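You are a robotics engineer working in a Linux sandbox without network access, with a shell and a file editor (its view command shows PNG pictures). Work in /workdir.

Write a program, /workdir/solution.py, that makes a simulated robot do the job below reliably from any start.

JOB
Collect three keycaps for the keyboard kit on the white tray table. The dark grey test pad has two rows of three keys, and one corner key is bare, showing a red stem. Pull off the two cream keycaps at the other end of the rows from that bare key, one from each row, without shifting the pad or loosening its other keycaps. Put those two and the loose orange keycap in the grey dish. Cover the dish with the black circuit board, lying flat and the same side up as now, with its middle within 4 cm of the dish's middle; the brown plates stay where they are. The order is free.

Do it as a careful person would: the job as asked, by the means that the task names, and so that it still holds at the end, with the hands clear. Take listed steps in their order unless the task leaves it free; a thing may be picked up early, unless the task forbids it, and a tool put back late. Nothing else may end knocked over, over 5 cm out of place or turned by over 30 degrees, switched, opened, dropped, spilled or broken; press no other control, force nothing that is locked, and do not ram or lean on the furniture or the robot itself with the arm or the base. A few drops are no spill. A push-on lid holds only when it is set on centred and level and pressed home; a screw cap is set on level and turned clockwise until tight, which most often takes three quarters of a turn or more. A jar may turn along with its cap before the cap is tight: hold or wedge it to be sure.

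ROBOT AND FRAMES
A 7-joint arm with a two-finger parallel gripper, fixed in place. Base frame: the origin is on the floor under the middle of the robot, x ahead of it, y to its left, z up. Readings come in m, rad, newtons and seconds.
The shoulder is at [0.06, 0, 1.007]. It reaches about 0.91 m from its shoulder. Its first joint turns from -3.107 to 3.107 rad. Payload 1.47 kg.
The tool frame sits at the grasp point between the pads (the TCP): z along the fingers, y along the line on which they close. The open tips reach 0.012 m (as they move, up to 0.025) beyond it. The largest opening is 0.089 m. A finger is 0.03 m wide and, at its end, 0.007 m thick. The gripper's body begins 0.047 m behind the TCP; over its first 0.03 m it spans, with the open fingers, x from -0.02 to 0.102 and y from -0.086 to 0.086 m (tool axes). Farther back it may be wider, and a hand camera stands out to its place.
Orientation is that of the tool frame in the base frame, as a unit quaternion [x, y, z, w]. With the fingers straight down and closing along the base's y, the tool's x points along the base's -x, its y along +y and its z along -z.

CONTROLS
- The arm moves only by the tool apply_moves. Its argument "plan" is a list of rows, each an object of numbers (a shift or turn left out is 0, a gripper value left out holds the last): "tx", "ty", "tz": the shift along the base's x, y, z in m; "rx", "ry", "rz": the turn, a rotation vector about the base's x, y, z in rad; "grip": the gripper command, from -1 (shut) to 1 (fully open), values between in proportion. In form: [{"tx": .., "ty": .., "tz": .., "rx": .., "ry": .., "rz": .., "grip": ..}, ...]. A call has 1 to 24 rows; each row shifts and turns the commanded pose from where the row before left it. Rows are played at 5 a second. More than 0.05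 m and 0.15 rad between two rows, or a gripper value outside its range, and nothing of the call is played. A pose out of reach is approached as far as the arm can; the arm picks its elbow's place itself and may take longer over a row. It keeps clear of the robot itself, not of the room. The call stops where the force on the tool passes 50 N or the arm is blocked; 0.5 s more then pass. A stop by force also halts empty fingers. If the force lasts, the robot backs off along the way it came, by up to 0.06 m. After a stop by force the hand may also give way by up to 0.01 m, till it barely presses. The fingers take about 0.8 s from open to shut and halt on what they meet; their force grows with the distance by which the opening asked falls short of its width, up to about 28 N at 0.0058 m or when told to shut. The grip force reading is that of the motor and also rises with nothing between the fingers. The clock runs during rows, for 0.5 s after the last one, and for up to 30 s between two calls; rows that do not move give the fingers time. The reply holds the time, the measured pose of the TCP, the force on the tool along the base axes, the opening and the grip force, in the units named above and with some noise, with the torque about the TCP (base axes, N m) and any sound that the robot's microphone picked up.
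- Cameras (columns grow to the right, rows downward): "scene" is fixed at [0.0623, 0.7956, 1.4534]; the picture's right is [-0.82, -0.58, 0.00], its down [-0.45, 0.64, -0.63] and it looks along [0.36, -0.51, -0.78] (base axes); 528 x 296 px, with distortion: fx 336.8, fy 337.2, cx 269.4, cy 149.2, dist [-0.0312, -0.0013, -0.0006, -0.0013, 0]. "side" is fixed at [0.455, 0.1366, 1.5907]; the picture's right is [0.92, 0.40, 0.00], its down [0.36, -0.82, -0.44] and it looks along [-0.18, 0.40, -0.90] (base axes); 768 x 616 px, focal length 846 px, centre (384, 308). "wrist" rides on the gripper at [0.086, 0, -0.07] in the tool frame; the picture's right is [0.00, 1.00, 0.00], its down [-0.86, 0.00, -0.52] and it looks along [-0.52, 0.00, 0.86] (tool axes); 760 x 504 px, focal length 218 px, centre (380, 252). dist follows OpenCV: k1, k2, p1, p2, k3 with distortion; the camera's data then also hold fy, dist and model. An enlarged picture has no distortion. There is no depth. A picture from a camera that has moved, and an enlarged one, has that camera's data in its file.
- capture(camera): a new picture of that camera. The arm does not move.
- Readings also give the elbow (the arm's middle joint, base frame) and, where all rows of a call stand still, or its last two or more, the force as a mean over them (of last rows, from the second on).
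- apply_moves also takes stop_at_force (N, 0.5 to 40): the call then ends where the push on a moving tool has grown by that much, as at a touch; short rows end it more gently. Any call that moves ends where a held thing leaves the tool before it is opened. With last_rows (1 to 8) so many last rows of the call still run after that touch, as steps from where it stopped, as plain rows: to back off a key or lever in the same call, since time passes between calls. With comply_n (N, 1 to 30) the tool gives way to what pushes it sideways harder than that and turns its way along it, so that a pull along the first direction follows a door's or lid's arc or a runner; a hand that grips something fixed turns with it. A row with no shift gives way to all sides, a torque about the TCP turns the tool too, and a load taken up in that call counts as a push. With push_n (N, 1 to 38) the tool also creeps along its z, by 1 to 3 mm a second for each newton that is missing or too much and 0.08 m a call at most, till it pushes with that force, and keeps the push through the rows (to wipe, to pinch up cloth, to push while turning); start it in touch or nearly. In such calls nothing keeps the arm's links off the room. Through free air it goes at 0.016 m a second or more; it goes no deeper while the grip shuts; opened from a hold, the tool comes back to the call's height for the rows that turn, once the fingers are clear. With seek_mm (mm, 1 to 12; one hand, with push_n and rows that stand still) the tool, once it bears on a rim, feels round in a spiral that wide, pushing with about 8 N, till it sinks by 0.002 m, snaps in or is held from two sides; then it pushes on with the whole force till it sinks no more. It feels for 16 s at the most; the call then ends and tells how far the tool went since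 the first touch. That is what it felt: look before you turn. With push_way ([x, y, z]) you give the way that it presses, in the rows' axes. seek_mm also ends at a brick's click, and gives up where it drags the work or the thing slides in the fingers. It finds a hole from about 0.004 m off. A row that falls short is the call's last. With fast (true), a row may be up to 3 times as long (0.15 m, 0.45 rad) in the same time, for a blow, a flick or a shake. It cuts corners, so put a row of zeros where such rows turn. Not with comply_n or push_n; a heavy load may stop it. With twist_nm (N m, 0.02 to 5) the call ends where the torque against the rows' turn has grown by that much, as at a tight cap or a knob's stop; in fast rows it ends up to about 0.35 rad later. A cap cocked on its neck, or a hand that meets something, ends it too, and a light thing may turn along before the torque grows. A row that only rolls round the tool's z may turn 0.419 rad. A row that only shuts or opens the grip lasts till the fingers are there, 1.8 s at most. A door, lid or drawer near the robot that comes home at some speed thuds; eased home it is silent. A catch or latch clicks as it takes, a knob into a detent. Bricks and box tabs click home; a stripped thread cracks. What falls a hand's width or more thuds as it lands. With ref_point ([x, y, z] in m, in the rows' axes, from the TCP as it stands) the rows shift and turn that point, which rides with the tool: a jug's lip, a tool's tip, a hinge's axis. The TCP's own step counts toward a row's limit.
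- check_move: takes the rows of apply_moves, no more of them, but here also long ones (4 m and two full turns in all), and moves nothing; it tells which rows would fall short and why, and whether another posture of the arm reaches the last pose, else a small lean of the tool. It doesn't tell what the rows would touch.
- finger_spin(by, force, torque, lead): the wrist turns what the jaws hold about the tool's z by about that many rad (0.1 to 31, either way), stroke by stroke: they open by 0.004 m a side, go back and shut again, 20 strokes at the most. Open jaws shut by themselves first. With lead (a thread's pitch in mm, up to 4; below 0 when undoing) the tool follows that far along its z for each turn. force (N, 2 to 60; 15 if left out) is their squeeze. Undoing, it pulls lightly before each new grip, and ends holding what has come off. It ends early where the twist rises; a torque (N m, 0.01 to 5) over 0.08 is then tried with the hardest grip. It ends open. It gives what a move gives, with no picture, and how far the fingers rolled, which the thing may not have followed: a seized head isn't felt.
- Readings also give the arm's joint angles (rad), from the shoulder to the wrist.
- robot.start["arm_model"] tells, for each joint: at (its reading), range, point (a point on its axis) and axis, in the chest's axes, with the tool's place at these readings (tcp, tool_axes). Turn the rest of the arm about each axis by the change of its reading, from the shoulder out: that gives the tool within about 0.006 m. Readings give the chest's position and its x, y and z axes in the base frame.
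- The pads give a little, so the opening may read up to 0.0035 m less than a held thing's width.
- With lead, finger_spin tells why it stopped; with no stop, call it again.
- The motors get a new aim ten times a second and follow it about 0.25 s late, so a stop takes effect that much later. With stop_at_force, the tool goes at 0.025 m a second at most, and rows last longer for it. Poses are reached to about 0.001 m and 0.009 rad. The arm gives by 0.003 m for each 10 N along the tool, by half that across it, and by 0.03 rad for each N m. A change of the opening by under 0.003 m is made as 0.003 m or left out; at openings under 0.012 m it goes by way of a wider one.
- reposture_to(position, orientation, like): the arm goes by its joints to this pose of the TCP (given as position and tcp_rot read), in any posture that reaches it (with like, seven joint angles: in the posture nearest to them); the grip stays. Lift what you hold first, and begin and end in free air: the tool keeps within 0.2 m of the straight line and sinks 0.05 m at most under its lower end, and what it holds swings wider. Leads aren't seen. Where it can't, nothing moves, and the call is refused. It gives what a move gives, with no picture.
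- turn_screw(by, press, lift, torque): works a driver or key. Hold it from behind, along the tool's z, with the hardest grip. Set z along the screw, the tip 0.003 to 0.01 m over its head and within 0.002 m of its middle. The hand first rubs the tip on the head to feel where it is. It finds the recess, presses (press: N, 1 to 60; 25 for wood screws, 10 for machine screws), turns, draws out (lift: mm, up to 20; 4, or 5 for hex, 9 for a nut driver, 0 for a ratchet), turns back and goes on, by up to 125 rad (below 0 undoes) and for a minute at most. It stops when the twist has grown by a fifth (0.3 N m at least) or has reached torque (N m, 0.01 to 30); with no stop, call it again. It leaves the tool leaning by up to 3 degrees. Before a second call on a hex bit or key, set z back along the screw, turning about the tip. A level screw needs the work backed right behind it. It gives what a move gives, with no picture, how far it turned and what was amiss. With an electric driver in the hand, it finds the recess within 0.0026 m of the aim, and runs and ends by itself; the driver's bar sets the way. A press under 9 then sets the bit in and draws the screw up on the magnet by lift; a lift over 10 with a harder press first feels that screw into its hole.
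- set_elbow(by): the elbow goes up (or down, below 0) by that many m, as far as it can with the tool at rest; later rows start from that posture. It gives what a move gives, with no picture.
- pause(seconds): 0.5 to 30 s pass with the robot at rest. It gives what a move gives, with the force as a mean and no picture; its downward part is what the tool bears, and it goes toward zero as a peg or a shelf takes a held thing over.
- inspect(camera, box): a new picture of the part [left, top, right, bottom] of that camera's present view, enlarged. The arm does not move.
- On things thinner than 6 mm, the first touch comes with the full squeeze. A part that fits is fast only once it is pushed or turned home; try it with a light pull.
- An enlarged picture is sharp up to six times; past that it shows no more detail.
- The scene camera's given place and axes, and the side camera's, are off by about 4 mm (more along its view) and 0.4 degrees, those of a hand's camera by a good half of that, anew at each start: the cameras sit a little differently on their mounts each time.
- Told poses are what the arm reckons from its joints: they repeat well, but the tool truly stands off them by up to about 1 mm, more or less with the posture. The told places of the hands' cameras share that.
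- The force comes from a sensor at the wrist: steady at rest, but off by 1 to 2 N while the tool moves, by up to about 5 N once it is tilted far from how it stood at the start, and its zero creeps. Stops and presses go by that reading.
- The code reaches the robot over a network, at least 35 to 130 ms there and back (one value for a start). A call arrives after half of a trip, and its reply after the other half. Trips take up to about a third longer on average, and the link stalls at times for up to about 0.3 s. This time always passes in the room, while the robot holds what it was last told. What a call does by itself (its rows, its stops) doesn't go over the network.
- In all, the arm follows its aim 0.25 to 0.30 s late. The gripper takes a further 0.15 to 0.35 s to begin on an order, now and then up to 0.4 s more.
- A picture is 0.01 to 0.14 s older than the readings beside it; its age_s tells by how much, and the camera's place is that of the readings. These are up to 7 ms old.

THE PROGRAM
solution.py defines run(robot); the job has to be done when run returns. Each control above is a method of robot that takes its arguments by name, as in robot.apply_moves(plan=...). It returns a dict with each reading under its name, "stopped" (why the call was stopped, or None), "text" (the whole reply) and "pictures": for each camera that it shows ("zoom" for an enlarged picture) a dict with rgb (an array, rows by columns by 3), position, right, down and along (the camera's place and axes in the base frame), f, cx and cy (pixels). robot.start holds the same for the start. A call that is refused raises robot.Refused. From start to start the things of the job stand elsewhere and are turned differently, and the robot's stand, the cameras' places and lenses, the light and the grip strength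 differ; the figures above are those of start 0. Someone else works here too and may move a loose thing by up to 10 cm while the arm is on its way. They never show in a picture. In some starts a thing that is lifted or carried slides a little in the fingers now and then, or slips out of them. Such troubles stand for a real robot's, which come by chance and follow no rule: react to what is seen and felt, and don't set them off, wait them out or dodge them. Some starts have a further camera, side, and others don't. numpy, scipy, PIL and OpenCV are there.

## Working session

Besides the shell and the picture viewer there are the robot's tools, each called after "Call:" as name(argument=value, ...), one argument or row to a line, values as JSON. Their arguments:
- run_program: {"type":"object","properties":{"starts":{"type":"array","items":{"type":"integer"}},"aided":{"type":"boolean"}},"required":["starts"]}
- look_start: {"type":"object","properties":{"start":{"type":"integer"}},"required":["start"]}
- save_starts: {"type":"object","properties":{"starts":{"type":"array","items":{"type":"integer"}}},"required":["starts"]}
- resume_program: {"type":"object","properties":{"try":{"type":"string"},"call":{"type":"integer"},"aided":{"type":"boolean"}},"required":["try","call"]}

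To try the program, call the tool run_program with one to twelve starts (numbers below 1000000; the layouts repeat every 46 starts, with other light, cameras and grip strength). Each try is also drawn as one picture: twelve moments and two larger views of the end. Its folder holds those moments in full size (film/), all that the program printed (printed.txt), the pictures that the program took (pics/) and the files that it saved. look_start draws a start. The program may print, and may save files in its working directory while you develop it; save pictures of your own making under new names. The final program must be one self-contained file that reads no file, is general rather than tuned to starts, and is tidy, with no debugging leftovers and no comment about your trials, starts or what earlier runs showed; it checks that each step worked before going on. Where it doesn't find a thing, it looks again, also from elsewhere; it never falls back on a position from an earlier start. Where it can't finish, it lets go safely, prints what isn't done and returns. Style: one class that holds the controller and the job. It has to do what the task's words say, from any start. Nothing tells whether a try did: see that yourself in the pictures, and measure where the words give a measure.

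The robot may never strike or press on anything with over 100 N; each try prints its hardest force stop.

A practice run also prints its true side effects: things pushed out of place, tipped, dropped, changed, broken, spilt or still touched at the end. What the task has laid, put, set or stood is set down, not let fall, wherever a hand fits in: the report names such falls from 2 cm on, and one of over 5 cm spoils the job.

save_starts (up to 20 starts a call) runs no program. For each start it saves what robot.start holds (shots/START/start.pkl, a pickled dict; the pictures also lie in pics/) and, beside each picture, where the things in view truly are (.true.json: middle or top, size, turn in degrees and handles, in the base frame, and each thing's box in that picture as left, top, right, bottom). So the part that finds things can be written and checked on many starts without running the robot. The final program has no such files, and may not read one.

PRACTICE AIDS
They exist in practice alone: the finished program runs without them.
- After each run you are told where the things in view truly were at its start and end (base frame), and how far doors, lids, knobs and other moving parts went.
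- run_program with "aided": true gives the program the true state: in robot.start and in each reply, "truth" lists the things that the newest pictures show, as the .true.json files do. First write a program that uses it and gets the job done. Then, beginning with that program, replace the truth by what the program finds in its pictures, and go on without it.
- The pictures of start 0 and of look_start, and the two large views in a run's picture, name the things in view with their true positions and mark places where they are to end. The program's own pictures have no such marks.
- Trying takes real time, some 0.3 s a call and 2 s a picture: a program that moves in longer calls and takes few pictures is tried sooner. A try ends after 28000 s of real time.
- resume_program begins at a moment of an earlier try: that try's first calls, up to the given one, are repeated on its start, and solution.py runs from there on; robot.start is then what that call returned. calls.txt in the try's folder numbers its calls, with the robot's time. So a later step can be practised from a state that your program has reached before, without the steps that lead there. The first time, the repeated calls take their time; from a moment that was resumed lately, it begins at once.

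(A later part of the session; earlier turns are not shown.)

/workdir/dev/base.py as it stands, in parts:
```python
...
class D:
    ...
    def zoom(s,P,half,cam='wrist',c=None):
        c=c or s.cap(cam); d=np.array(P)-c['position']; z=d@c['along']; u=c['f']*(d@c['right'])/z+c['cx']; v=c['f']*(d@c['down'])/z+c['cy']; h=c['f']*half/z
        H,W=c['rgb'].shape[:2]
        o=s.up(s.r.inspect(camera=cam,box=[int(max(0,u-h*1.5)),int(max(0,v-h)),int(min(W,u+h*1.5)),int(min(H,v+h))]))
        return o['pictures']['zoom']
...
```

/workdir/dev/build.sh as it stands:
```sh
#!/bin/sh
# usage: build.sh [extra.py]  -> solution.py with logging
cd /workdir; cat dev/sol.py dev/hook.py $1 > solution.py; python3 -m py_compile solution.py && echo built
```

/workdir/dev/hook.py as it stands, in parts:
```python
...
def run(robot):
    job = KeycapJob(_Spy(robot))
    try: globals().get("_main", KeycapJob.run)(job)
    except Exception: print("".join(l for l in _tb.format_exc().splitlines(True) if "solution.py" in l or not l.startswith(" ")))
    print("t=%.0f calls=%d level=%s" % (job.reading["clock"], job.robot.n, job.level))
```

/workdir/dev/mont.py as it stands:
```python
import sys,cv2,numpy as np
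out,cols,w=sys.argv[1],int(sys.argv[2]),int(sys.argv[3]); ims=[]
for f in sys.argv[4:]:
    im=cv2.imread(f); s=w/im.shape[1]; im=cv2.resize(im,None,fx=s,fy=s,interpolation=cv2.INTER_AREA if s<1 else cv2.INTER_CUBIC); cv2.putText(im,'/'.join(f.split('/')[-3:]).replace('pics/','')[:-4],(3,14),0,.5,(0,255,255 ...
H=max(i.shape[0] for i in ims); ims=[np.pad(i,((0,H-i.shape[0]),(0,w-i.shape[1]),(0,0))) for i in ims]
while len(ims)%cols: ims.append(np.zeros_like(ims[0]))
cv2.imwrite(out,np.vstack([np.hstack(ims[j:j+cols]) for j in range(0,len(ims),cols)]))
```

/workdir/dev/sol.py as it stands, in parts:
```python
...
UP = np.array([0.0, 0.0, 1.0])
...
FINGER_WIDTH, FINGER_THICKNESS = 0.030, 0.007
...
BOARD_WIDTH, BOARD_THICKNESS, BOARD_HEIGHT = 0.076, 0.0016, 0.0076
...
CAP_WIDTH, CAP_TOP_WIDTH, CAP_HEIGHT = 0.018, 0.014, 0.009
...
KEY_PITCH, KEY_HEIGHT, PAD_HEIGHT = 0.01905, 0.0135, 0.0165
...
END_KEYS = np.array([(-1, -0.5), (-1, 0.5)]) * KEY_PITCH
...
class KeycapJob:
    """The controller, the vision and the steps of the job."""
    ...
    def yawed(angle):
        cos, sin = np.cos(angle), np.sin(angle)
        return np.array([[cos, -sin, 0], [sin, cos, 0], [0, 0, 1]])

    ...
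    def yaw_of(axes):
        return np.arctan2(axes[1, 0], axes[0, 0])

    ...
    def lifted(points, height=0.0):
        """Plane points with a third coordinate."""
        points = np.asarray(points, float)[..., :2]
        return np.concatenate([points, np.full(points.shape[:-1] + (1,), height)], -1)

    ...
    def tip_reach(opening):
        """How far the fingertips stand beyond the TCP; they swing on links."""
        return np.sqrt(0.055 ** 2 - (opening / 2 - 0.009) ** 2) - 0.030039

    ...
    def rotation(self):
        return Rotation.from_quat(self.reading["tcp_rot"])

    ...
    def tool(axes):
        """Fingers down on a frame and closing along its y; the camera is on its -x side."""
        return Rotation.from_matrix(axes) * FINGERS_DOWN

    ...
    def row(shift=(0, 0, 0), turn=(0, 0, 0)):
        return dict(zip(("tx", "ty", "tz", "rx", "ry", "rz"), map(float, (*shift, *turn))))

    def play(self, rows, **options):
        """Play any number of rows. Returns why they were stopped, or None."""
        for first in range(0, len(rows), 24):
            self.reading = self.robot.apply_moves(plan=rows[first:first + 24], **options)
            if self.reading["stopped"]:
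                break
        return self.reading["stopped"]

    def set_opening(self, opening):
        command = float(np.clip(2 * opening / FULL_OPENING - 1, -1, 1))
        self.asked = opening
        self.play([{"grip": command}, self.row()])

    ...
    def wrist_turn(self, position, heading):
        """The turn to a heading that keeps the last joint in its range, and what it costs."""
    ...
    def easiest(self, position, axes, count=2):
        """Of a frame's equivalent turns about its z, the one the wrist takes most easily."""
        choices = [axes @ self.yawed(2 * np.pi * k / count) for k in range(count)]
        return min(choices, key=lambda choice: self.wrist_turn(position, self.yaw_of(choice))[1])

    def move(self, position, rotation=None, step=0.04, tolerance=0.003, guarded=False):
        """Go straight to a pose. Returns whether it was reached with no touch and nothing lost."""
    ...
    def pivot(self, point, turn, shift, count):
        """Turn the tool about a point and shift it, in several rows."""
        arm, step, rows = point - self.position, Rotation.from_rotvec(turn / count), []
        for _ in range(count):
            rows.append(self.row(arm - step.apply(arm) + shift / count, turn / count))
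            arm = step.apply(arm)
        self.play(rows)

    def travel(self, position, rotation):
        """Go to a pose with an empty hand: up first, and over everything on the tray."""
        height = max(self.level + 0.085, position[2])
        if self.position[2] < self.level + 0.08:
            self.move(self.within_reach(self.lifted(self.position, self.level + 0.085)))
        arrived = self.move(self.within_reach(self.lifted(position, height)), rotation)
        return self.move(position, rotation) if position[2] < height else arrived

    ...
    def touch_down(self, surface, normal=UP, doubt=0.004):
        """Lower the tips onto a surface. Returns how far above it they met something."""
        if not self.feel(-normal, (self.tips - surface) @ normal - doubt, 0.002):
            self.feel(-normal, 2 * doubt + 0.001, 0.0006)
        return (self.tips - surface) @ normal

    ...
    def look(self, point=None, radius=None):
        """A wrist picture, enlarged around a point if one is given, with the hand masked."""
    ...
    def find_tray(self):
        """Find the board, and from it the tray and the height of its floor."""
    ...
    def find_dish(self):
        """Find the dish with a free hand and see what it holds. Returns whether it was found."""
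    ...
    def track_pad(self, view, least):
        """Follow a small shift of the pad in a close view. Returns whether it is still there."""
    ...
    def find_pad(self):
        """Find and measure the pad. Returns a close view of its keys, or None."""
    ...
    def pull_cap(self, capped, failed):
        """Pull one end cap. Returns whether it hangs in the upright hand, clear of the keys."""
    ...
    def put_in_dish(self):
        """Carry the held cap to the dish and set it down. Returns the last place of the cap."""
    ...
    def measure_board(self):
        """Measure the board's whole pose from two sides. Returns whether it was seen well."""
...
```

```bash
cd /workdir; grep -h "fit_pad\|plan_pull" runs/042_start10/log.txt runs/042_start14/log.txt | cut -c1-200; cat > dev/x5.py <<'EOF'

def _main(job):
    job.level = 0.74; job.asked = 0.011
    p = job.rotation.apply(UP); outward = -job.lifted(p); outward /= np.linalg.norm(outward)
    normal, cap = UP, job.tips
    axis, closing = np.cross(normal, outward), job.rotation.apply([0, 1, 0])
    heel = cap + (job.opening / 2 + FINGER_THICKNESS) * np.sign(closing @ outward) * closing
    job.play([job.row(-PRESS / 3 * normal)] * 3)
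    angle = 0
    for step in np.radians(STEPS):
        job.pivot(heel, step * axis, np.zeros(3), 2); angle += step
        if "pop" in job.reading["text"] or not job.holding: break
    job.play([job.row(PRESS / 2 * normal)] * 2)
    job.pivot(cap, -angle * axis, 0.002 * normal, 3)
    job.play([job.row(0.002 * normal)] * 4)
    print(open("log.txt").read())
PRESS, STEPS = 0.008, [4, 2, 2]
EOF
sed -i '/_said/d' dev/hook.py; sh dev/build.sh dev/x5.py
```

```text
fit_pad -> (0.0001,([0.5008, 0.4487, 0.7725],A(100.1,tilt 0.3)),[0.0004, -0.0001, 0.0001, 0.0026, -0.0004, -0.0005])
plan_pull -> ([-0.019, 0.0095],[-0.9844, -0.1759, -0.0013],[0.1759, -0.9844, -0.0044],0.4538)
plan_pull -> ([-0.019, -0.0095],[0.1759, -0.9844, -0.0044],[0.9844, 0.1759, 0.0013],0.4538)
plan_pull -> ([-0.019, -0.0095],[0.9844, 0.1759, 0.0013],[0.1759, -0.9844, -0.0044],0.2618)
fit_pad -> (0.0001,([0.4693, 0.4242, 0.7712],A(0.4,tilt 0.3)),[-0.0003, 0.0011, 0.0005, 0.0002, -0.0025, -0.0011])
plan_pull -> ([-0.019, 0.0095],[-0.0076, 1.0, 0.0039],[-1.0, -0.0076, -0.0024],0.4538)
plan_pull -> ([-0.019, -0.0095],[-1.0, -0.0076, -0.0024],[0.0076, -1.0, -0.0039],0.4538)
built
```

Call:
resume_program(
  try="042_start14",
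  call=76,
  aided=true,
)

```text
start 14: the program ran to its end; ended at 112 s after 8 calls; force stops 0; side effects: none; picture: runs/043_start14/film.png
truly, at the start (base frame, m): keycap four middle [0.451, 0.415, 0.765], turned 0.0 degrees; test dish top [0.372, 0.582, 0.744], turned -88.0 degrees; keycap one middle [0.451, 0.434, 0.765], turned 0.0 degrees; orange keycap middle [0.37, 0.375, 0.744], turned -143.0 degrees; black circuit board middle [0.236, 0.518, 0.747], turned -90.0 degrees; grey test dish middle [0.372, 0.582, 0.749], turned -88.0 degrees; six-key test pad middle [0.47, 0.45, 0.751], turned 0.0 degrees; brown stepped plate middle [0.236, 0.516, 0.744], turned -90.0 degrees; brown stepped plate middle [0.236, 0.516, 0.741], turned -90.0 degrees; keycap two middle [0.47, 0.434, 0.765], turned 0.0 degrees; narrow red and cream diode strip middle [0.234, 0.655, 0.742], turned -177.0 degrees; keycap five middle [0.47, 0.415, 0.765], turned 0.0 degrees; audio jack middle [0.193, 0.657, 0.743], turned -97.0 degrees; six-key test pad cord middle [0.48, 0.535, 0.766]; keycap three middle [0.489, 0.434, 0.765], turned 0.0 degrees; reset switch middle [0.185, 0.665, 0.743], turned -114.0 degrees
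truly, at the end (base frame, m): keycap four middle [0.458, 0.417, 0.765], turned 3.0 degrees; test dish top [0.372, 0.582, 0.744], turned -88.0 degrees; keycap one middle [0.355, 0.461, 0.744], turned 9.0 degrees; orange keycap middle [0.37, 0.375, 0.744], turned -143.0 degrees; black circuit board middle [0.236, 0.518, 0.747], turned -90.0 degrees; grey test dish middle [0.372, 0.582, 0.749], turned -88.0 degrees; six-key test pad middle [0.475, 0.453, 0.751], turned 2.0 degrees; keycap five middle [0.477, 0.418, 0.765], turned 2.0 degrees; test key one middle [0.457, 0.436, 0.762], slid to -0.0 (shut 0.0, open 0.004); keycap two middle [0.476, 0.437, 0.765], turned 2.0 degrees; test key six middle [0.496, 0.419, 0.762], slid to -0.0 (shut 0.0, open 0.004); keycap three middle [0.495, 0.438, 0.765], turned 2.0 degrees; six-key test pad cord middle [0.481, 0.538, 0.767]; flat pin box middle [0.606, 0.418, 0.703], turned -110.0 degrees; six-key test pad plug middle [0.47, 0.6, 0.761], turned 1.0 degrees; white eraser middle [0.6, 0.481, 0.706], turned -90.0 degrees
truly, parts that move: test key six slides from 0 (shut) to 4 (open) mm: -0 at the start, -0 to -0 on the way, -0 at the end; test key one slides from 0 (shut) to 4 (open) mm: -0 at the start, -0 to -0 on the way, -0 at the end
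      TRUTH keycap four ([0.452, 0.415, 0.764], 1.0, 2)
      TRUTH keycap one ([0.355, 0.461, 0.744], 9.0, 180)
      TRUTH orange keycap ([0.37, 0.375, 0.744], -143.0, 0)
      TRUTH black circuit board ([0.236, 0.518, 0.747], -90.0, 0)
      TRUTH grey test dish ([0.372, 0.582, 0.749], -88.0, 0)
      TRUTH six-key test pad ([0.471, 0.45, 0.751], 1.0, 0)
      TRUTH keycap five ([0.471, 0.415, 0.765], 1.0, 0)
      TRUTH keycap two ([0.471, 0.434, 0.765], 1.0, 0)
    #1 apply3 t106 p[0.4415, 0.4083, 0.7844] F[-3.4, -4.4, 14.3] M[-0.15, 0.27, -0.01] w0.0175 g28 j7 -0.40
    #2 apply2 t107 p[0.4401, 0.4081, 0.7847] F[-1.5, -2.6, 14.3] M[-0.14, 0.4, -0.08] w0.0175 g28 j7 -0.31
      TRUTH keycap four ([0.452, 0.416, 0.765], 1.0, 4)
    #3 apply2 t108 p[0.44, 0.4091, 0.7846] F[0.0, -0.1, 0.6] M[-0.03, -0.04, -0.03] w0.0109 g0 j7 -0.30 STOP stopped in row 1: the held thing left the tool; the commande SOUND pop, click
      TRUTH keycap four ([0.458, 0.417, 0.762], 3.0, 2)
      TRUTH six-key test pad ([0.475, 0.453, 0.751], 2.0, 0)
      TRUTH keycap five ([0.477, 0.418, 0.765], 2.0, 0)
      TRUTH keycap two ([0.476, 0.437, 0.765], 2.0, 0)
    #4 apply2 t109 p[0.4401, 0.4085, 0.7922] F[-0.1, 0.1, 0.1] M[-0.02, 0.0, -0.01] w0.0109 g0 j7 -0.30 SOUND snap
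      TRUTH keycap four ([0.458, 0.417, 0.765], 3.0, 0)
    #5 apply3 t110 p[0.4441, 0.4091, 0.7961] F[0.0, -0.1, 0.0] M[0.0, -0.01, 0.0] w0.0109 g0 j7 -0.45
    #6 apply4 t112 p[0.4439, 0.409, 0.8038] F[-0.1, 0.0, 0.1] M[-0.01, -0.02, 0.0] w0.0109 g0 j7 -0.45

t=112 calls=6 level=0.74
```

```bash
cd /workdir; ls runs/042_start14/pics | head -30; python3 - <<'EOF'
import cv2,glob
fs=sorted(glob.glob('/workdir/runs/042_start14/pics/*zoom.png'))
print(len(fs))
import subprocess
subprocess.run(['python3','dev/mont.py','/tmp/m.png','2','700']+fs[-6:-2])
EOF
```

```text
000_scene.json
000_scene.png
000_side.json
000_side.png
000_wrist.json
000_wrist.png
002_wrist.json
002_wrist.png
003_zoom.json
003_zoom.png
006_wrist.json
006_wrist.png
008_zoom.json
008_zoom.png
010_zoom.json
010_zoom.png
013_zoom.json
013_zoom.png
015_zoom.json
015_zoom.png
028_zoom.json
028_zoom.png
030_zoom.json
030_zoom.png
032_zoom.json
032_zoom.png
035_wrist.json
035_wrist.png
037_zoom.json
037_zoom.png
24
```

View /tmp/m.png

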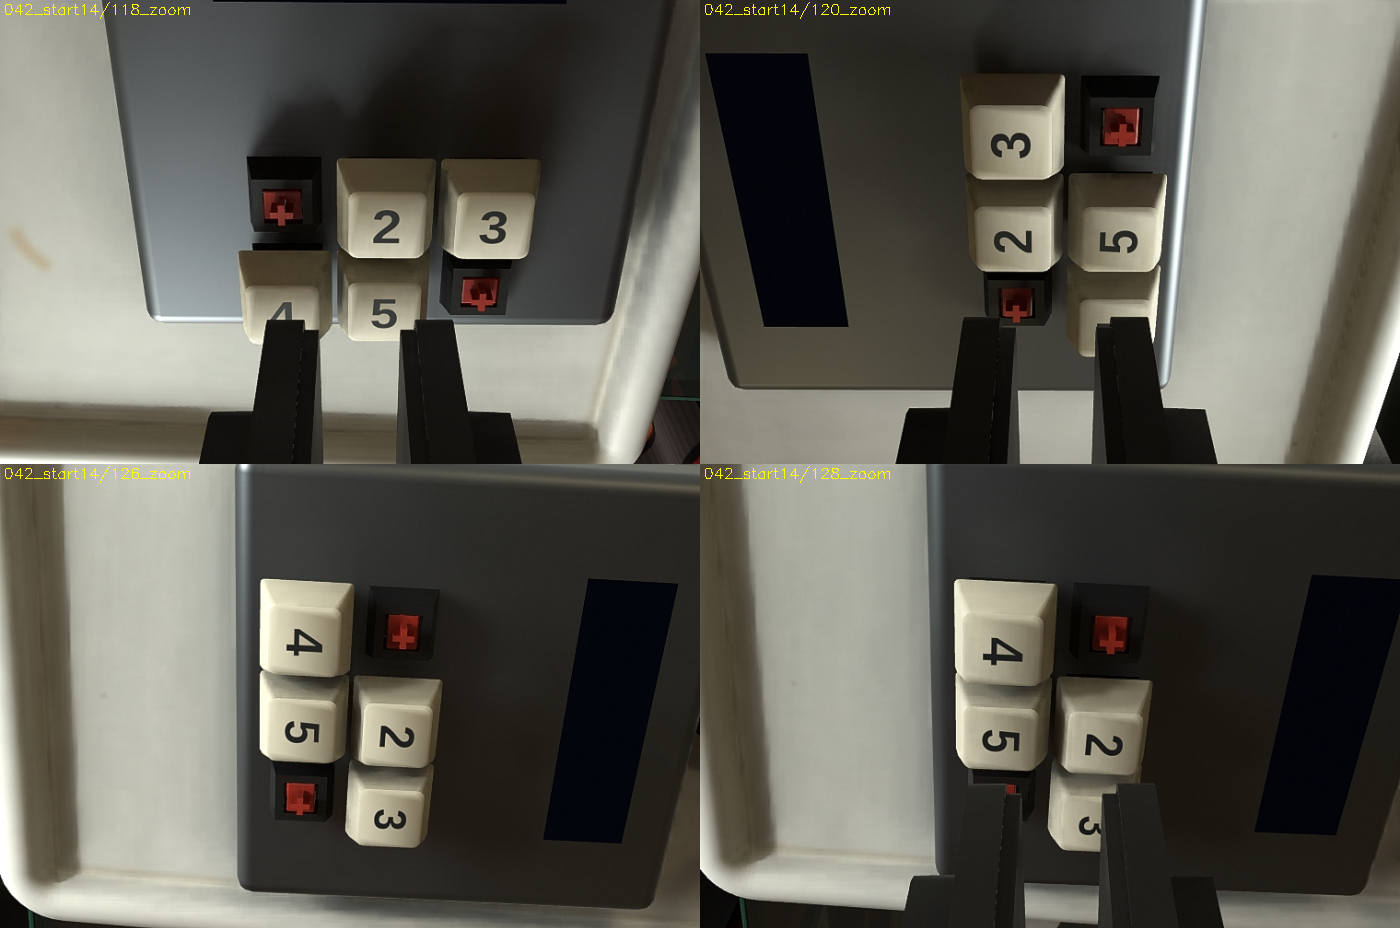

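```bash
cd /workdir; cat > dev/x6.py <<'EOF'

def _trial(job, key, way, aside_mm=7, lean=26, press=0.0036, steps=(4, 2, 2, 2), d_out=0.0, rise=0.0, roll=0):
    along, across, normal = job.pad[1].T; side = np.sign(key[1])
    outward, aside = (-along, side * across) if way == "along" else (side * across, -along)
    lean = np.radians(lean); opening = 0.0225
    tilt = Rotation.from_rotvec(lean * np.cross(normal, outward))
    pointing, closing = tilt.apply(-normal), tilt.apply(outward)
    middle = (CAP_WIDTH - CAP_TOP_WIDTH) / 4 * np.cos(lean) + CAP_HEIGHT / 2 * np.sin(lean) + d_out
    corner = middle + opening / 2 + FINGER_THICKNESS
    depth = (KEY_HEIGHT - corner * np.sin(lean)) / np.cos(lean) + 0.0006
    tips = lambda: job.pad[0] + job.pad[1] @ job.lifted(key) + aside_mm / 1000 * aside + middle * closing + depth * pointing
    short_of = lambda d: tips() - (d + job.tip_reach(opening)) * pointing
    axes = np.array([aside, np.cross(normal, aside), normal]).T
    rotation = tilt * job.tool(min((axes, axes @ job.yawed(np.pi)), key=lambda c: job.wrist_turn(tips(), job.yaw_of(c))[1] + 5 * (c[:, 0] @ aside < 0)))
    job.set_opening(opening)
    p0 = job.robot.T["six-key test pad"]
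    job.move(short_of(0.03), rotation, step=0.02, tolerance=0.0015); job.track_pad(job.look(job.pad[0], 0.045), 2)
    job.move(short_of(depth + 0.003), rotation, 0.008, 0.0007, guarded=True)
    error = job.touch_down(tips(), -pointing, 0.005)
    job.play([job.row(((opening - CAP_WIDTH) / 2 * np.tan(lean) + 0.0002) * pointing)])
    job.set_opening(0.011)
    line = "err%.1f w%.1f" % (error * 1000, job.opening * 1000)
    cap, start = job.tips, job.position
    axis, closing = np.cross(normal, outward), job.rotation.apply([0, 1, 0])
    heel = cap + (job.opening / 2 + FINGER_THICKNESS) * np.sign(closing @ outward) * closing
    job.play([job.row(-press / 3 * normal)] * 3); line += " N%.0f w%.1f" % (job.reading["ft_force"][2], job.opening * 1000)
    angle, tilts = 0, 0
    for step in np.radians(steps):
        job.pivot(heel, step * axis, rise * step / np.radians(4) * normal, 3); angle += step
        tilts = max(tilts, job.robot.T["six-key test pad"][2] or 0)
        if "pop" in job.reading["text"] or not job.holding: break
    line += " | %.0fdeg %s w%.1f padtilt%d" % (np.degrees(angle), job.reading.get("heard"), job.opening * 1000, tilts)
    job.play([job.row(press / 2 * normal)] * 2)
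    job.pivot(cap, -angle * axis, np.zeros(3), 3)
    job.set_opening(opening)
    job.move(job.position - 0.025 * job.rotation.apply(UP), step=0.008)
    top = job.pad[0] + job.pad[1] @ job.lifted(key)
    job.set_opening(0.06)
    job.find_pad()
    p1 = job.robot.T["six-key test pad"]
    line += " pad %.0fmm %ddeg" % (1000 * np.linalg.norm(np.subtract(p1[0], p0[0])), p1[1] - p0[1])
    top = job.pad[0] + job.pad[1] @ job.lifted(key)
    job.set_opening(0)
    job.travel(top + 0.010 * aside_dir(job, key) - 0.003 * along + (0.006 + job.tip_reach(0)) * normal, job.tool(job.easiest(top, job.pad[1] @ job.yawed(np.pi / 2))))
    job.play([job.row(-0.004 * normal)] * 5); line += " seat:%s" % job.reading.get("heard")
    job.move(job.position + 0.03 * normal); job.set_opening(0.06); job.find_pad()
    return line
def aside_dir(job, key): return np.sign(key[1]) * job.pad[1][:, 1]
def _main(job):
    job.find_tray(); job.find_pad()
    if job.measure_board(): job.plates, job.level = job.board, job.board[0][2] - BOARD_HEIGHT
    job.find_dish(); job.find_pad()
    KeycapJob.ease_grip = lambda self: None
    if job.pull_cap([END_KEYS[1], END_KEYS[1]], []): job.put_in_dish()
    job.set_opening(0.06); job.find_pad()
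    for v in VARIANTS:
        t = job.robot.T["keycap four"]
        if t[2] > 8 or t[0][2] < 0.762: print("cap off", t); break
        print(v, _trial(job, END_KEYS[0], **v))
VARIANTS = [dict(way="along", aside_mm=0), dict(way="along", aside_mm=-5), dict(way="along", aside_mm=0, press=0.008),
            dict(way="along", aside_mm=0, lean=23), dict(way="along", aside_mm=0, lean=23, press=0.008), dict(way="along", aside_mm=0, d_out=0.001), dict(way="along", aside_mm=7)]
EOF
sh dev/build.sh dev/x6.py
```

```text
built
```

Call:
run_program(
  starts=[14,10],
  aided=true,
)

```text
start 14: the program ran to its end; ended at 523 s after 330 calls; force stops 0; side effects: none; picture: runs/044_start14/film.png
truly, at the start (base frame, m): keycap four middle [0.451, 0.415, 0.765], turned 0.0 degrees; test dish top [0.372, 0.582, 0.744], turned -88.0 degrees; keycap one middle [0.451, 0.434, 0.765], turned 0.0 degrees; orange keycap middle [0.37, 0.375, 0.744], turned -143.0 degrees; black circuit board middle [0.236, 0.518, 0.747], turned -90.0 degrees; grey test dish middle [0.372, 0.582, 0.749], turned -88.0 degrees; six-key test pad middle [0.47, 0.45, 0.751], turned 0.0 degrees; brown stepped plate middle [0.236, 0.516, 0.744], turned -90.0 degrees; brown stepped plate middle [0.236, 0.516, 0.741], turned -90.0 degrees; keycap two middle [0.47, 0.434, 0.765], turned 0.0 degrees; narrow red and cream diode strip middle [0.234, 0.655, 0.742], turned -177.0 degrees; keycap five middle [0.47, 0.415, 0.765], turned 0.0 degrees; audio jack middle [0.193, 0.657, 0.743], turned -97.0 degrees; six-key test pad cord middle [0.48, 0.535, 0.766]; keycap three middle [0.489, 0.434, 0.765], turned 0.0 degrees; reset switch middle [0.185, 0.665, 0.743], turned -114.0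 degrees
truly, at the end (base frame, m): keycap four middle [0.465, 0.422, 0.767], turned 0.0 degrees; test dish top [0.372, 0.582, 0.744], turned -88.0 degrees; keycap one middle [0.393, 0.604, 0.748], turned 2.0 degrees; orange keycap middle [0.37, 0.375, 0.744], turned -143.0 degrees; black circuit board middle [0.236, 0.518, 0.747], turned -90.0 degrees; grey test dish middle [0.372, 0.582, 0.749], turned -88.0 degrees; six-key test pad middle [0.484, 0.457, 0.751], turned 0.0 degrees; test key one middle [0.465, 0.441, 0.762], slid to -0.0 (shut 0.0, open 0.004); keycap five middle [0.484, 0.422, 0.767], turned 0.0 degrees; keycap two middle [0.484, 0.441, 0.767], turned 0.0 degrees; keycap three middle [0.503, 0.441, 0.765], turned 0.0 degrees; test key six middle [0.503, 0.422, 0.762], slid to -0.0 (shut 0.0, open 0.004); six-key test pad cord middle [0.491, 0.541, 0.767]; six-key test pad plug middle [0.469, 0.601, 0.761], turned 12.0 degrees; white eraser middle [0.6, 0.481, 0.706], turned -90.0 degrees; flat pin box middle [0.606, 0.418, 0.703], turned -110.0 degrees
truly, parts that move: test key six slides from 0 (shut) to 4 (open) mm: -0 at the start, -0 to -0 on the way, -0 at the end; test key one slides from 0 (shut) to 4 (open) mm: -0 at the start, -0 to 0.2 on the way, -0 at the end
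{'way': 'along', 'aside_mm': 0} err-0.6 w17.5 N6 w17.1 | 6deg pop, click w10.9 padtilt0 pad 6mm 1deg seat:snap, click
{'way': 'along', 'aside_mm': -5} err-1.2 w17.1 N8 w17.1 | 8deg pop, click w11.2 padtilt0 pad 3mm 2deg seat:click
{'way': 'along', 'aside_mm': 0, 'press': 0.008} err-0.7 w17.1 N15 w17.1 | 8deg click w10.9 padtilt0 pad 7mm -1deg seat:click
{'way': 'along', 'aside_mm': 0, 'lean': 23} err-0.4 w17.1 N7 w16.8 | 4deg pop w16.8 padtilt0 pad 3mm -2deg seat:click
{'way': 'along', 'aside_mm': 0, 'lean': 23, 'press': 0.008} err-0.6 w16.4 N15 w16.4 | 6deg None w11.2 padtilt0 pad 7mm 1deg seat:click
{'way': 'along', 'aside_mm': 0, 'd_out': 0.001} err-2.0 w17.1 N8 w17.1 | 8deg pop, click w11.2 padtilt0 pad 0mm 0deg seat:click
{'way': 'along', 'aside_mm': 7} err-1.8 w17.5 N8 w17.5 | 10deg None w17.5 padtilt0 pad 0mm 0deg seat:click
t=523 calls=330 level=0.7395725569883117

start 10: the program ran to its end; ended at 428 s after 271 calls; force stops 0; side effects: none; picture: runs/044_start10/film.png
truly, at the start (base frame, m): keycap four middle [0.514, 0.432, 0.765], turned 100.0 degrees; test dish top [0.355, 0.5, 0.744], turned -90.0 degrees; keycap one middle [0.495, 0.429, 0.765], turned 100.0 degrees; orange keycap middle [0.368, 0.415, 0.744], turned 83.0 degrees; black circuit board middle [0.237, 0.518, 0.747], turned -90.0 degrees; grey test dish middle [0.355, 0.5, 0.749], turned -90.0 degrees; six-key test pad middle [0.476, 0.445, 0.751], turned 100.0 degrees; brown stepped plate middle [0.236, 0.516, 0.744], turned -90.0 degrees; brown stepped plate middle [0.236, 0.516, 0.741], turned -90.0 degrees; six-key test pad cord middle [0.437, 0.499, 0.762]; keycap two middle [0.492, 0.448, 0.765], turned 100.0 degrees; keycap three middle [0.489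, 0.466, 0.765], turned 100.0 degrees; kitchen scale middle [-0.03, 0.38, 0.749], turned -90.0 degrees; keycap five middle [0.511, 0.451, 0.765], turned 100.0 degrees; narrow red and cream diode strip middle [0.234, 0.655, 0.742], turned -177.0 degrees; audio jack middle [0.193, 0.657, 0.743], turned -97.0 degrees
truly, at the end (base frame, m): keycap four middle [0.514, 0.444, 0.767], turned 101.0 degrees; test dish top [0.355, 0.5, 0.744], turned -90.0 degrees; keycap one middle [0.362, 0.482, 0.748], turned 90.0 degrees; orange keycap middle [0.368, 0.415, 0.744], turned 83.0 degrees; black circuit board middle [0.237, 0.518, 0.747], turned -90.0 degrees; grey test dish middle [0.355, 0.5, 0.749], turned -90.0 degrees; six-key test pad middle [0.476, 0.457, 0.751], turned 100.0 degrees; test key one middle [0.495, 0.441, 0.762], slid to -0.0 (shut 0.0, open 0.004); keycap two middle [0.491, 0.459, 0.767], turned 103.0 degrees; keycap five middle [0.51, 0.463, 0.765], turned 101.0 degrees; keycap three middle [0.488, 0.478, 0.765], turned 100.0 degrees; test key six middle [0.507, 0.482, 0.762], slid to -0.0 (shut 0.0, open 0.004); six-key test pad cord middle [0.436, 0.509, 0.764]; flat pin box middle [0.606, 0.418, 0.703], turned -110.0 degrees; white eraser middle [0.6, 0.481, 0.706], turned -90.0 degrees; small white carton middle [0.606, 0.522, 0.711], turned -88.0 degrees
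truly, parts that move: test key six slides from 0 (shut) to 4 (open) mm: -0 at the start, -0 to -0 on the way, -0 at the end; test key one slides from 0 (shut) to 4 (open) mm: -0 at the start, -0 to -0 on the way, -0 at the end
{'way': 'along', 'aside_mm': 0} err0.2 w18.0 N6 w17.6 | 8deg click w11.6 padtilt0 pad 4mm 0deg seat:click
{'way': 'along', 'aside_mm': -5} err0.1 w18.0 N7 w18.0 | 4deg pop w17.6 padtilt0 pad 1mm 0deg seat:click
{'way': 'along', 'aside_mm': 0, 'press': 0.008} err0.2 w17.6 N14 w17.6 | 6deg click w11.2 padtilt0 pad 4mm 1deg seat:click
{'way': 'along', 'aside_mm': 0, 'lean': 23} err0.4 w18.0 N7 w18.0 | 4deg pop, click, click w16.4 padtilt0 pad 2mm 0deg seat:click
{'way': 'along', 'aside_mm': 0, 'lean': 23, 'press': 0.008} err0.4 w17.6 N14 w17.6 | 10deg None w17.6 padtilt0 pad 0mm 0deg seat:click
{'way': 'along', 'aside_mm': 0, 'd_out': 0.001} err0.2 w18.0 N7 w18.0 | 10deg None w18.0 padtilt0 pad 0mm 0deg seat:click
{'way': 'along', 'aside_mm': 7} err-0.1 w18.0 N6 w18.0 | 10deg None w18.0 padtilt0 pad 0mm 0deg seat:click
t=427 calls=271 level=0.7404199131624972
```

```bash
cd /workdir; ls dev; ls runs | head -24 | tr '\n' ' '; for r in runs/00[1-9]* runs/01[0-2]*; do echo "== $r $(wc -l < $r/printed.txt)"; done
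```

```text
base.py
build.sh
collect.py
common.py
dat.py
e_board.py
e_z.py
ed.py
exp1.py
exph.py
fix.pkl
hook.py
lg.sh
m.png
m2.png
m3.png
mont.py
o.png
off.py
pulls.sh
side0.png
side1.png
side2.png
sol.py
sol_v1.py
sol_v2.py
sol_v3.py
t_dish.py
vis.py
x1.py
x2.py
x3.py
x4.py
x5.py
x6.py
004_start2 005_start2 006_start2 007_start2 008_start0 008_start26 008_start30 008_start33 008_start37 008_start41 008_start42 008_start43 008_start45 008_start47 008_start7 008_start8 009_start0 010_start26 010_start30 010_start33 010_start37 010_start41 010_start42 010_start43 == runs/004_start2 34
== runs/005_start2 77
== runs/006_start2 33
== runs/007_start2 33
== runs/008_start0 13
== runs/008_start26 13
== runs/008_start30 13
== runs/008_start33 13
== runs/008_start37 13
== runs/008_start41 13
== runs/008_start42 13
== runs/008_start43 13
== runs/008_start45 13
== runs/008_start47 13
== runs/008_start7 13
== runs/008_start8 13
== runs/009_start0 0
== runs/010_start26 0
== runs/010_start30 0
== runs/010_start33 0
== runs/010_start37 0
== runs/010_start41 0
== runs/010_start42 0
== runs/010_start43 0
== runs/010_start45 0
== runs/010_start47 0
== runs/010_start7 0
== runs/010_start8 0
== runs/011_start2 63
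== runs/012_start2 4
```

```bash
cd /workdir; cut -c1-150 runs/005_start2/printed.txt | head -50; echo ....; cut -c1-150 runs/007_start2/printed.txt | tail -22
```

```text
above t 8.4 p [0.4048, 0.5706, 0.7966] F [-0.1, 0.0, 0.3] M [0.0, 0.0, 0.0] w 0.0156 gf 0.2 stop None {'mean force': [0.16, 0.14, -0.26]}
touch t 11.7 p [0.404, 0.571, 0.7848] F [-0.2, 0.2, 0.0] M [-0.04, -0.03, 0.0] w 0.0156 gf 0.1 stop None {}
['clock: 11.7']
rest t 12.8 p [0.4041, 0.5709, 0.785] F [-0.2, 0.1, 0.0] M [-0.02, -0.03, 0.0] w 0.0156 gf 0.1 stop None {'mean force': [-0.24, 0.1, 0.02]}
  tip z 0.7600520924673883
above t 15.0 p [0.4042, 0.5704, 0.7953] F [0.1, 0.1, -0.2] M [-0.02, 0.01, -0.01] w 0.0403 gf 0.0 stop None {'mean force': [0.06, 0.08, -0.27]}
touch t 18.2 p [0.4045, 0.571, 0.784] F [0.1, -0.1, 0.4] M [0.01, 0.01, 0.0] w 0.0403 gf 0.0 stop None {}
['clock: 18.2']
rest t 19.3 p [0.4045, 0.571, 0.7842] F [0.3, 0.2, 0.5] M [-0.02, 0.04, 0.0] w 0.0403 gf 0.0 stop None {'mean force': [0.16, 0.05, 0.54]}
  tip z 0.760381061866425
above t 21.6 p [0.4047, 0.5706, 0.7927] F [0.0, 0.0, 0.3] M [0.0, 0.0, 0.0] w 0.0605 gf 0.0 stop None {'mean force': [0.13, 0.02, 0.03]}
touch t 24.8 p [0.4045, 0.571, 0.781] F [0.2, 0.0, 0.1] M [-0.01, 0.04, 0.0] w 0.0605 gf 0.0 stop None {}
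['clock: 24.8']
rest t 25.9 p [0.4045, 0.5711, 0.7813] F [0.2, 0.1, 0.3] M [-0.01, 0.03, 0.01] w 0.0605 gf 0.0 stop None {'mean force': [0.19, 0.02, 0.22]}
  tip z 0.7606099402807425
above t 28.0 p [0.4043, 0.5708, 0.7843] F [0.1, 0.3, -0.1] M [-0.05, 0.02, 0.0] w 0.0888 gf 0.0 stop None {'mean force': [0.1, 0.25, -0.08]}
touch t 31.2 p [0.4042, 0.5707, 0.7724] F [0.4, 0.1, 0.4] M [-0.02, 0.07, 0.0] w 0.0888 gf 0.1 stop None {}
['clock: 31.2']
rest t 32.4 p [0.4042, 0.5708, 0.7727] F [0.5, 0.1, 0.6] M [-0.01, 0.08, 0.0] w 0.0888 gf 0.0 stop None {'mean force': [0.5, 0.06, 0.43]}
  tip z 0.7606457701405559
 t 36.9 p [0.4937, 0.4237, 0.8304] F [-0.4, 0.1, 0.3] M [-0.01, -0.05, 0.0] w 0.0499 gf 0.1 stop None {}
down t 39.4 p [0.4938, 0.4245, 0.7814] F [0.0, -0.1, -0.3] M [0.01, 0.0, 0.01] w 0.0499 gf 0.0 stop None {}
0.042 t 41.2 p [0.4943, 0.4245, 0.7818] F [0.0, 0.0, 0.1] M [0.0, 0.0, 0.0] w 0.042 gf 0.1 stop None {'mean force': [-0.07, 0.03, -0.03]}
0.038 t 42.4 p [0.4943, 0.4246, 0.7818] F [0.0, 0.1, 0.0] M [-0.01, 0.0, 0.01] w 0.0379 gf 0.0 stop None {'mean force': [-0.08, 0.05, -0.04]}
0.034 t 43.7 p [0.4943, 0.4245, 0.7819] F [-0.1, 0.1, 0.0] M [-0.03, -0.01, 0.0] w 0.0367 gf 7.2 stop None {'mean force': [-0.11, 0.06, 0.01]}
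0.03 t 49.7 p [0.4943, 0.4244, 0.7813] F [-0.3, -0.2, -1.1] M [-0.05, 0.03, -0.02] w 0.0365 gf 15.6 stop None {'mean force': [-0.34, -0.27, -0.88]}
pull t 51.1 p [0.4941, 0.4246, 0.7824] F [-0.3, 0.0, -2.3] M [-0.07, 0.0, 0.0] w 0.036 gf 15.0 stop None {'mean force': [-0.1, 0.13, -2.32]}
pull t 52.3 p [0.4941, 0.4246, 0.7825] F [-0.3, 0.0, -2.2] M [-0.06, -0.01, -0.01] w 0.036 gf 14.8 stop None {'mean force': [-0.33, -0.02, -2.26]}
pull t 53.5 p [0.4941, 0.4244, 0.7835] F [0.0, -0.1, -3.1] M [-0.05, 0.08, 0.0] w 0.0365 gf 14.5 stop None {'mean force': [-0.09, -0.08, -3.15]}
     keycap four [0.501, 0.414, 0.768] 0.0 5 None
     keycap one [0.501, 0.434, 0.768] 0.0 6 None
     orange keycap [0.409, 0.385, 0.744] -156.0 0 None
     six-key test pad [0.52, 0.45, 0.753] 0.0 1 None
     keycap five [0.52, 0.415, 0.767] 0.0 1 None
     keycap two [0.52, 0.434, 0.767] 0.0 1 None
     keycap three [0.539, 0.434, 0.766] 0.0 1 None
     test key six [0.539, 0.415, 0.763] None None -0.0
     six-key test pad cord [0.529, 0.535, 0.766] None None None
     six-key test pad plug [0.52, 0.6, 0.761] 0.0 0 None
pull t 55.1 p [0.4944, 0.4247, 0.7856] F [0.3, 0.5, -2.4] M [-0.04, 0.05, 0.01] w 0.0365 gf 15.0 stop None {'mean force': [0.14, 0.27, -2.56]}
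pull t 56.3 p [0.4941, 0.4246, 0.7864] F [0.1, 0.4, -2.8] M [-0.11, 0.08, 0.0] w 0.0365 gf 14.9 stop None {'mean force': [0.05, 0.43, -2.68]}
pull t 57.6 p [0.4941, 0.4245, 0.7871] F [-0.2, 0.2, -3.5] M [-0.1, 0.06, -0.01] w 0.0365 gf 15.6 stop None {'mean force': [-0.1, 0.3, -3.39]}
     keycap four [0.501, 0.415, 0.771] 0.0 3 None
     keycap one [0.501, 0.434, 0.771] 0.0 4 None
     orange keycap [0.409, 0.385, 0.744] -156.0 0 None
     six-key test pad [0.52, 0.449, 0.755] 0.0 3 None
     keycap five [0.52, 0.415, 0.77] 0.0 3 None
     keycap two [0.52, 0.434, 0.769] 0.0 3 None
     keycap three [0.539, 0.434, 0.769] 0.0 3 None
     test key six [0.539, 0.415, 0.766] None None -0.0
....
  tip z 0.7479662522686533
above t 85.2 p [0.2876, 0.5179, 0.7744] F [0.1, 0.4, -0.3] M [-0.05, 0.01, 0.0] w 0.0499 gf 0.1 stop None {'mean force': [0.02, 0.47, -0.3]}
touch t 88.4 p [0.2876, 0.5176, 0.7707] F [-0.3, 0.2, 0.7] M [-0.07, -0.03, 0.0] w 0.0499 gf 0.2 stop stopped in row 13: the force on the tool changed
rest t 89.5 p [0.2877, 0.5177, 0.7707] F [-0.2, 0.2, 0.4] M [-0.07, -0.03, 0.0] w 0.0499 gf 0.0 stop None {'mean force': [-0.22, 0.21, 0.47]}
  tip z 0.7482435345031603
above t 91.5 p [0.2869, 0.518, 0.7704] F [0.1, 0.5, 0.3] M [-0.08, 0.01, 0.0] w 0.0701 gf 0.1 stop None {'mean force': [0.03, 0.54, 0.3]}
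touch t 94.8 p [0.2872, 0.5188, 0.7662] F [0.2, 0.4, 0.8] M [-0.05, 0.05, 0.0] w 0.0701 gf 0.4 stop stopped in row 13: the force on the tool changed b
rest t 95.9 p [0.2872, 0.5188, 0.7662] F [0.1, 0.4, 0.6] M [-0.05, 0.05, 0.0] w 0.0701 gf 0.1 stop None {'mean force': [0.13, 0.34, 0.62]}
  tip z 0.7479853726273622
above t 98.0 p [0.2866, 0.5173, 0.7685] F [-0.1, 0.0, 0.2] M [0.0, -0.02, 0.0] w 0.078 gf 0.0 stop None {'mean force': [-0.09, 0.06, 0.03]}
touch t 101.6 p [0.2867, 0.5177, 0.7632] F [0.2, -0.2, 1.1] M [-0.01, 0.07, 0.01] w 0.0785 gf 0.0 stop stopped in row 15: the force on the tool change
rest t 102.7 p [0.2867, 0.5179, 0.7633] F [0.2, -0.4, 1.0] M [0.01, 0.07, 0.02] w 0.078 gf 0.6 stop None {'mean force': [0.14, -0.37, 0.95]}
  tip z 0.7475262777135355
down t 106.2 p [0.2865, 0.5176, 0.7599] F [0.4, 0.2, -0.1] M [-0.04, 0.05, 0.0] w 0.0888 gf 0.1 stop None {'mean force': [0.18, 0.36, -0.27]}
 t 107.6 p [0.2865, 0.5175, 0.7599] F [0.2, 0.3, -0.1] M [-0.05, 0.03, 0.0] w 0.0847 gf 0.0 stop None {'mean force': [0.28, 0.28, -0.09]}
 t 108.9 p [0.2864, 0.5179, 0.7606] F [-0.3, 0.7, 1.1] M [-0.07, 0.01, 0.02] w 0.0823 gf 1.2 stop None {'mean force': [-0.27, 0.4, 0.81]}
 t 111.2 p [0.2878, 0.518, 0.7621] F [0.9, 0.4, 2.9] M [-0.03, -0.11, 0.04] w 0.0785 gf 1.1 stop stopped in row 3: the held thing left the tool; the c
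 t 113.3 p [0.2873, 0.5185, 0.763] F [0.2, -0.7, 5.3] M [-0.19, -0.21, 0.01] w 0.0761 gf 16.8 stop None {'mean force': [0.62, 0.13, 3.91]}
up t 115.7 p [0.2866, 0.5184, 0.7652] F [0.0, 0.4, -0.2] M [-0.06, 0.0, 0.0] w 0.0761 gf 16.4 stop None {'mean force': [0.05, 0.14, -0.27]}
      it board [0.288, 0.519, 0.749] -92.0 1 | ed plate [0.293, 0.516, 0.744] -92.0 0 | ed plate [0.293, 0.516, 0.741] -92.0 0
up t 118.1 p [0.2868, 0.518, 0.7809] F [0.4, 0.2, -0.4] M [-0.04, 0.06, 0.0] w 0.0761 gf 16.1 stop None {'mean force': [0.34, 0.24, -0.38]}
      it board [0.288, 0.519, 0.765] -92.0 1 | ed plate [0.293, 0.516, 0.744] -92.0 0 | ed plate [0.293, 0.516, 0.741] -92.0 0
```

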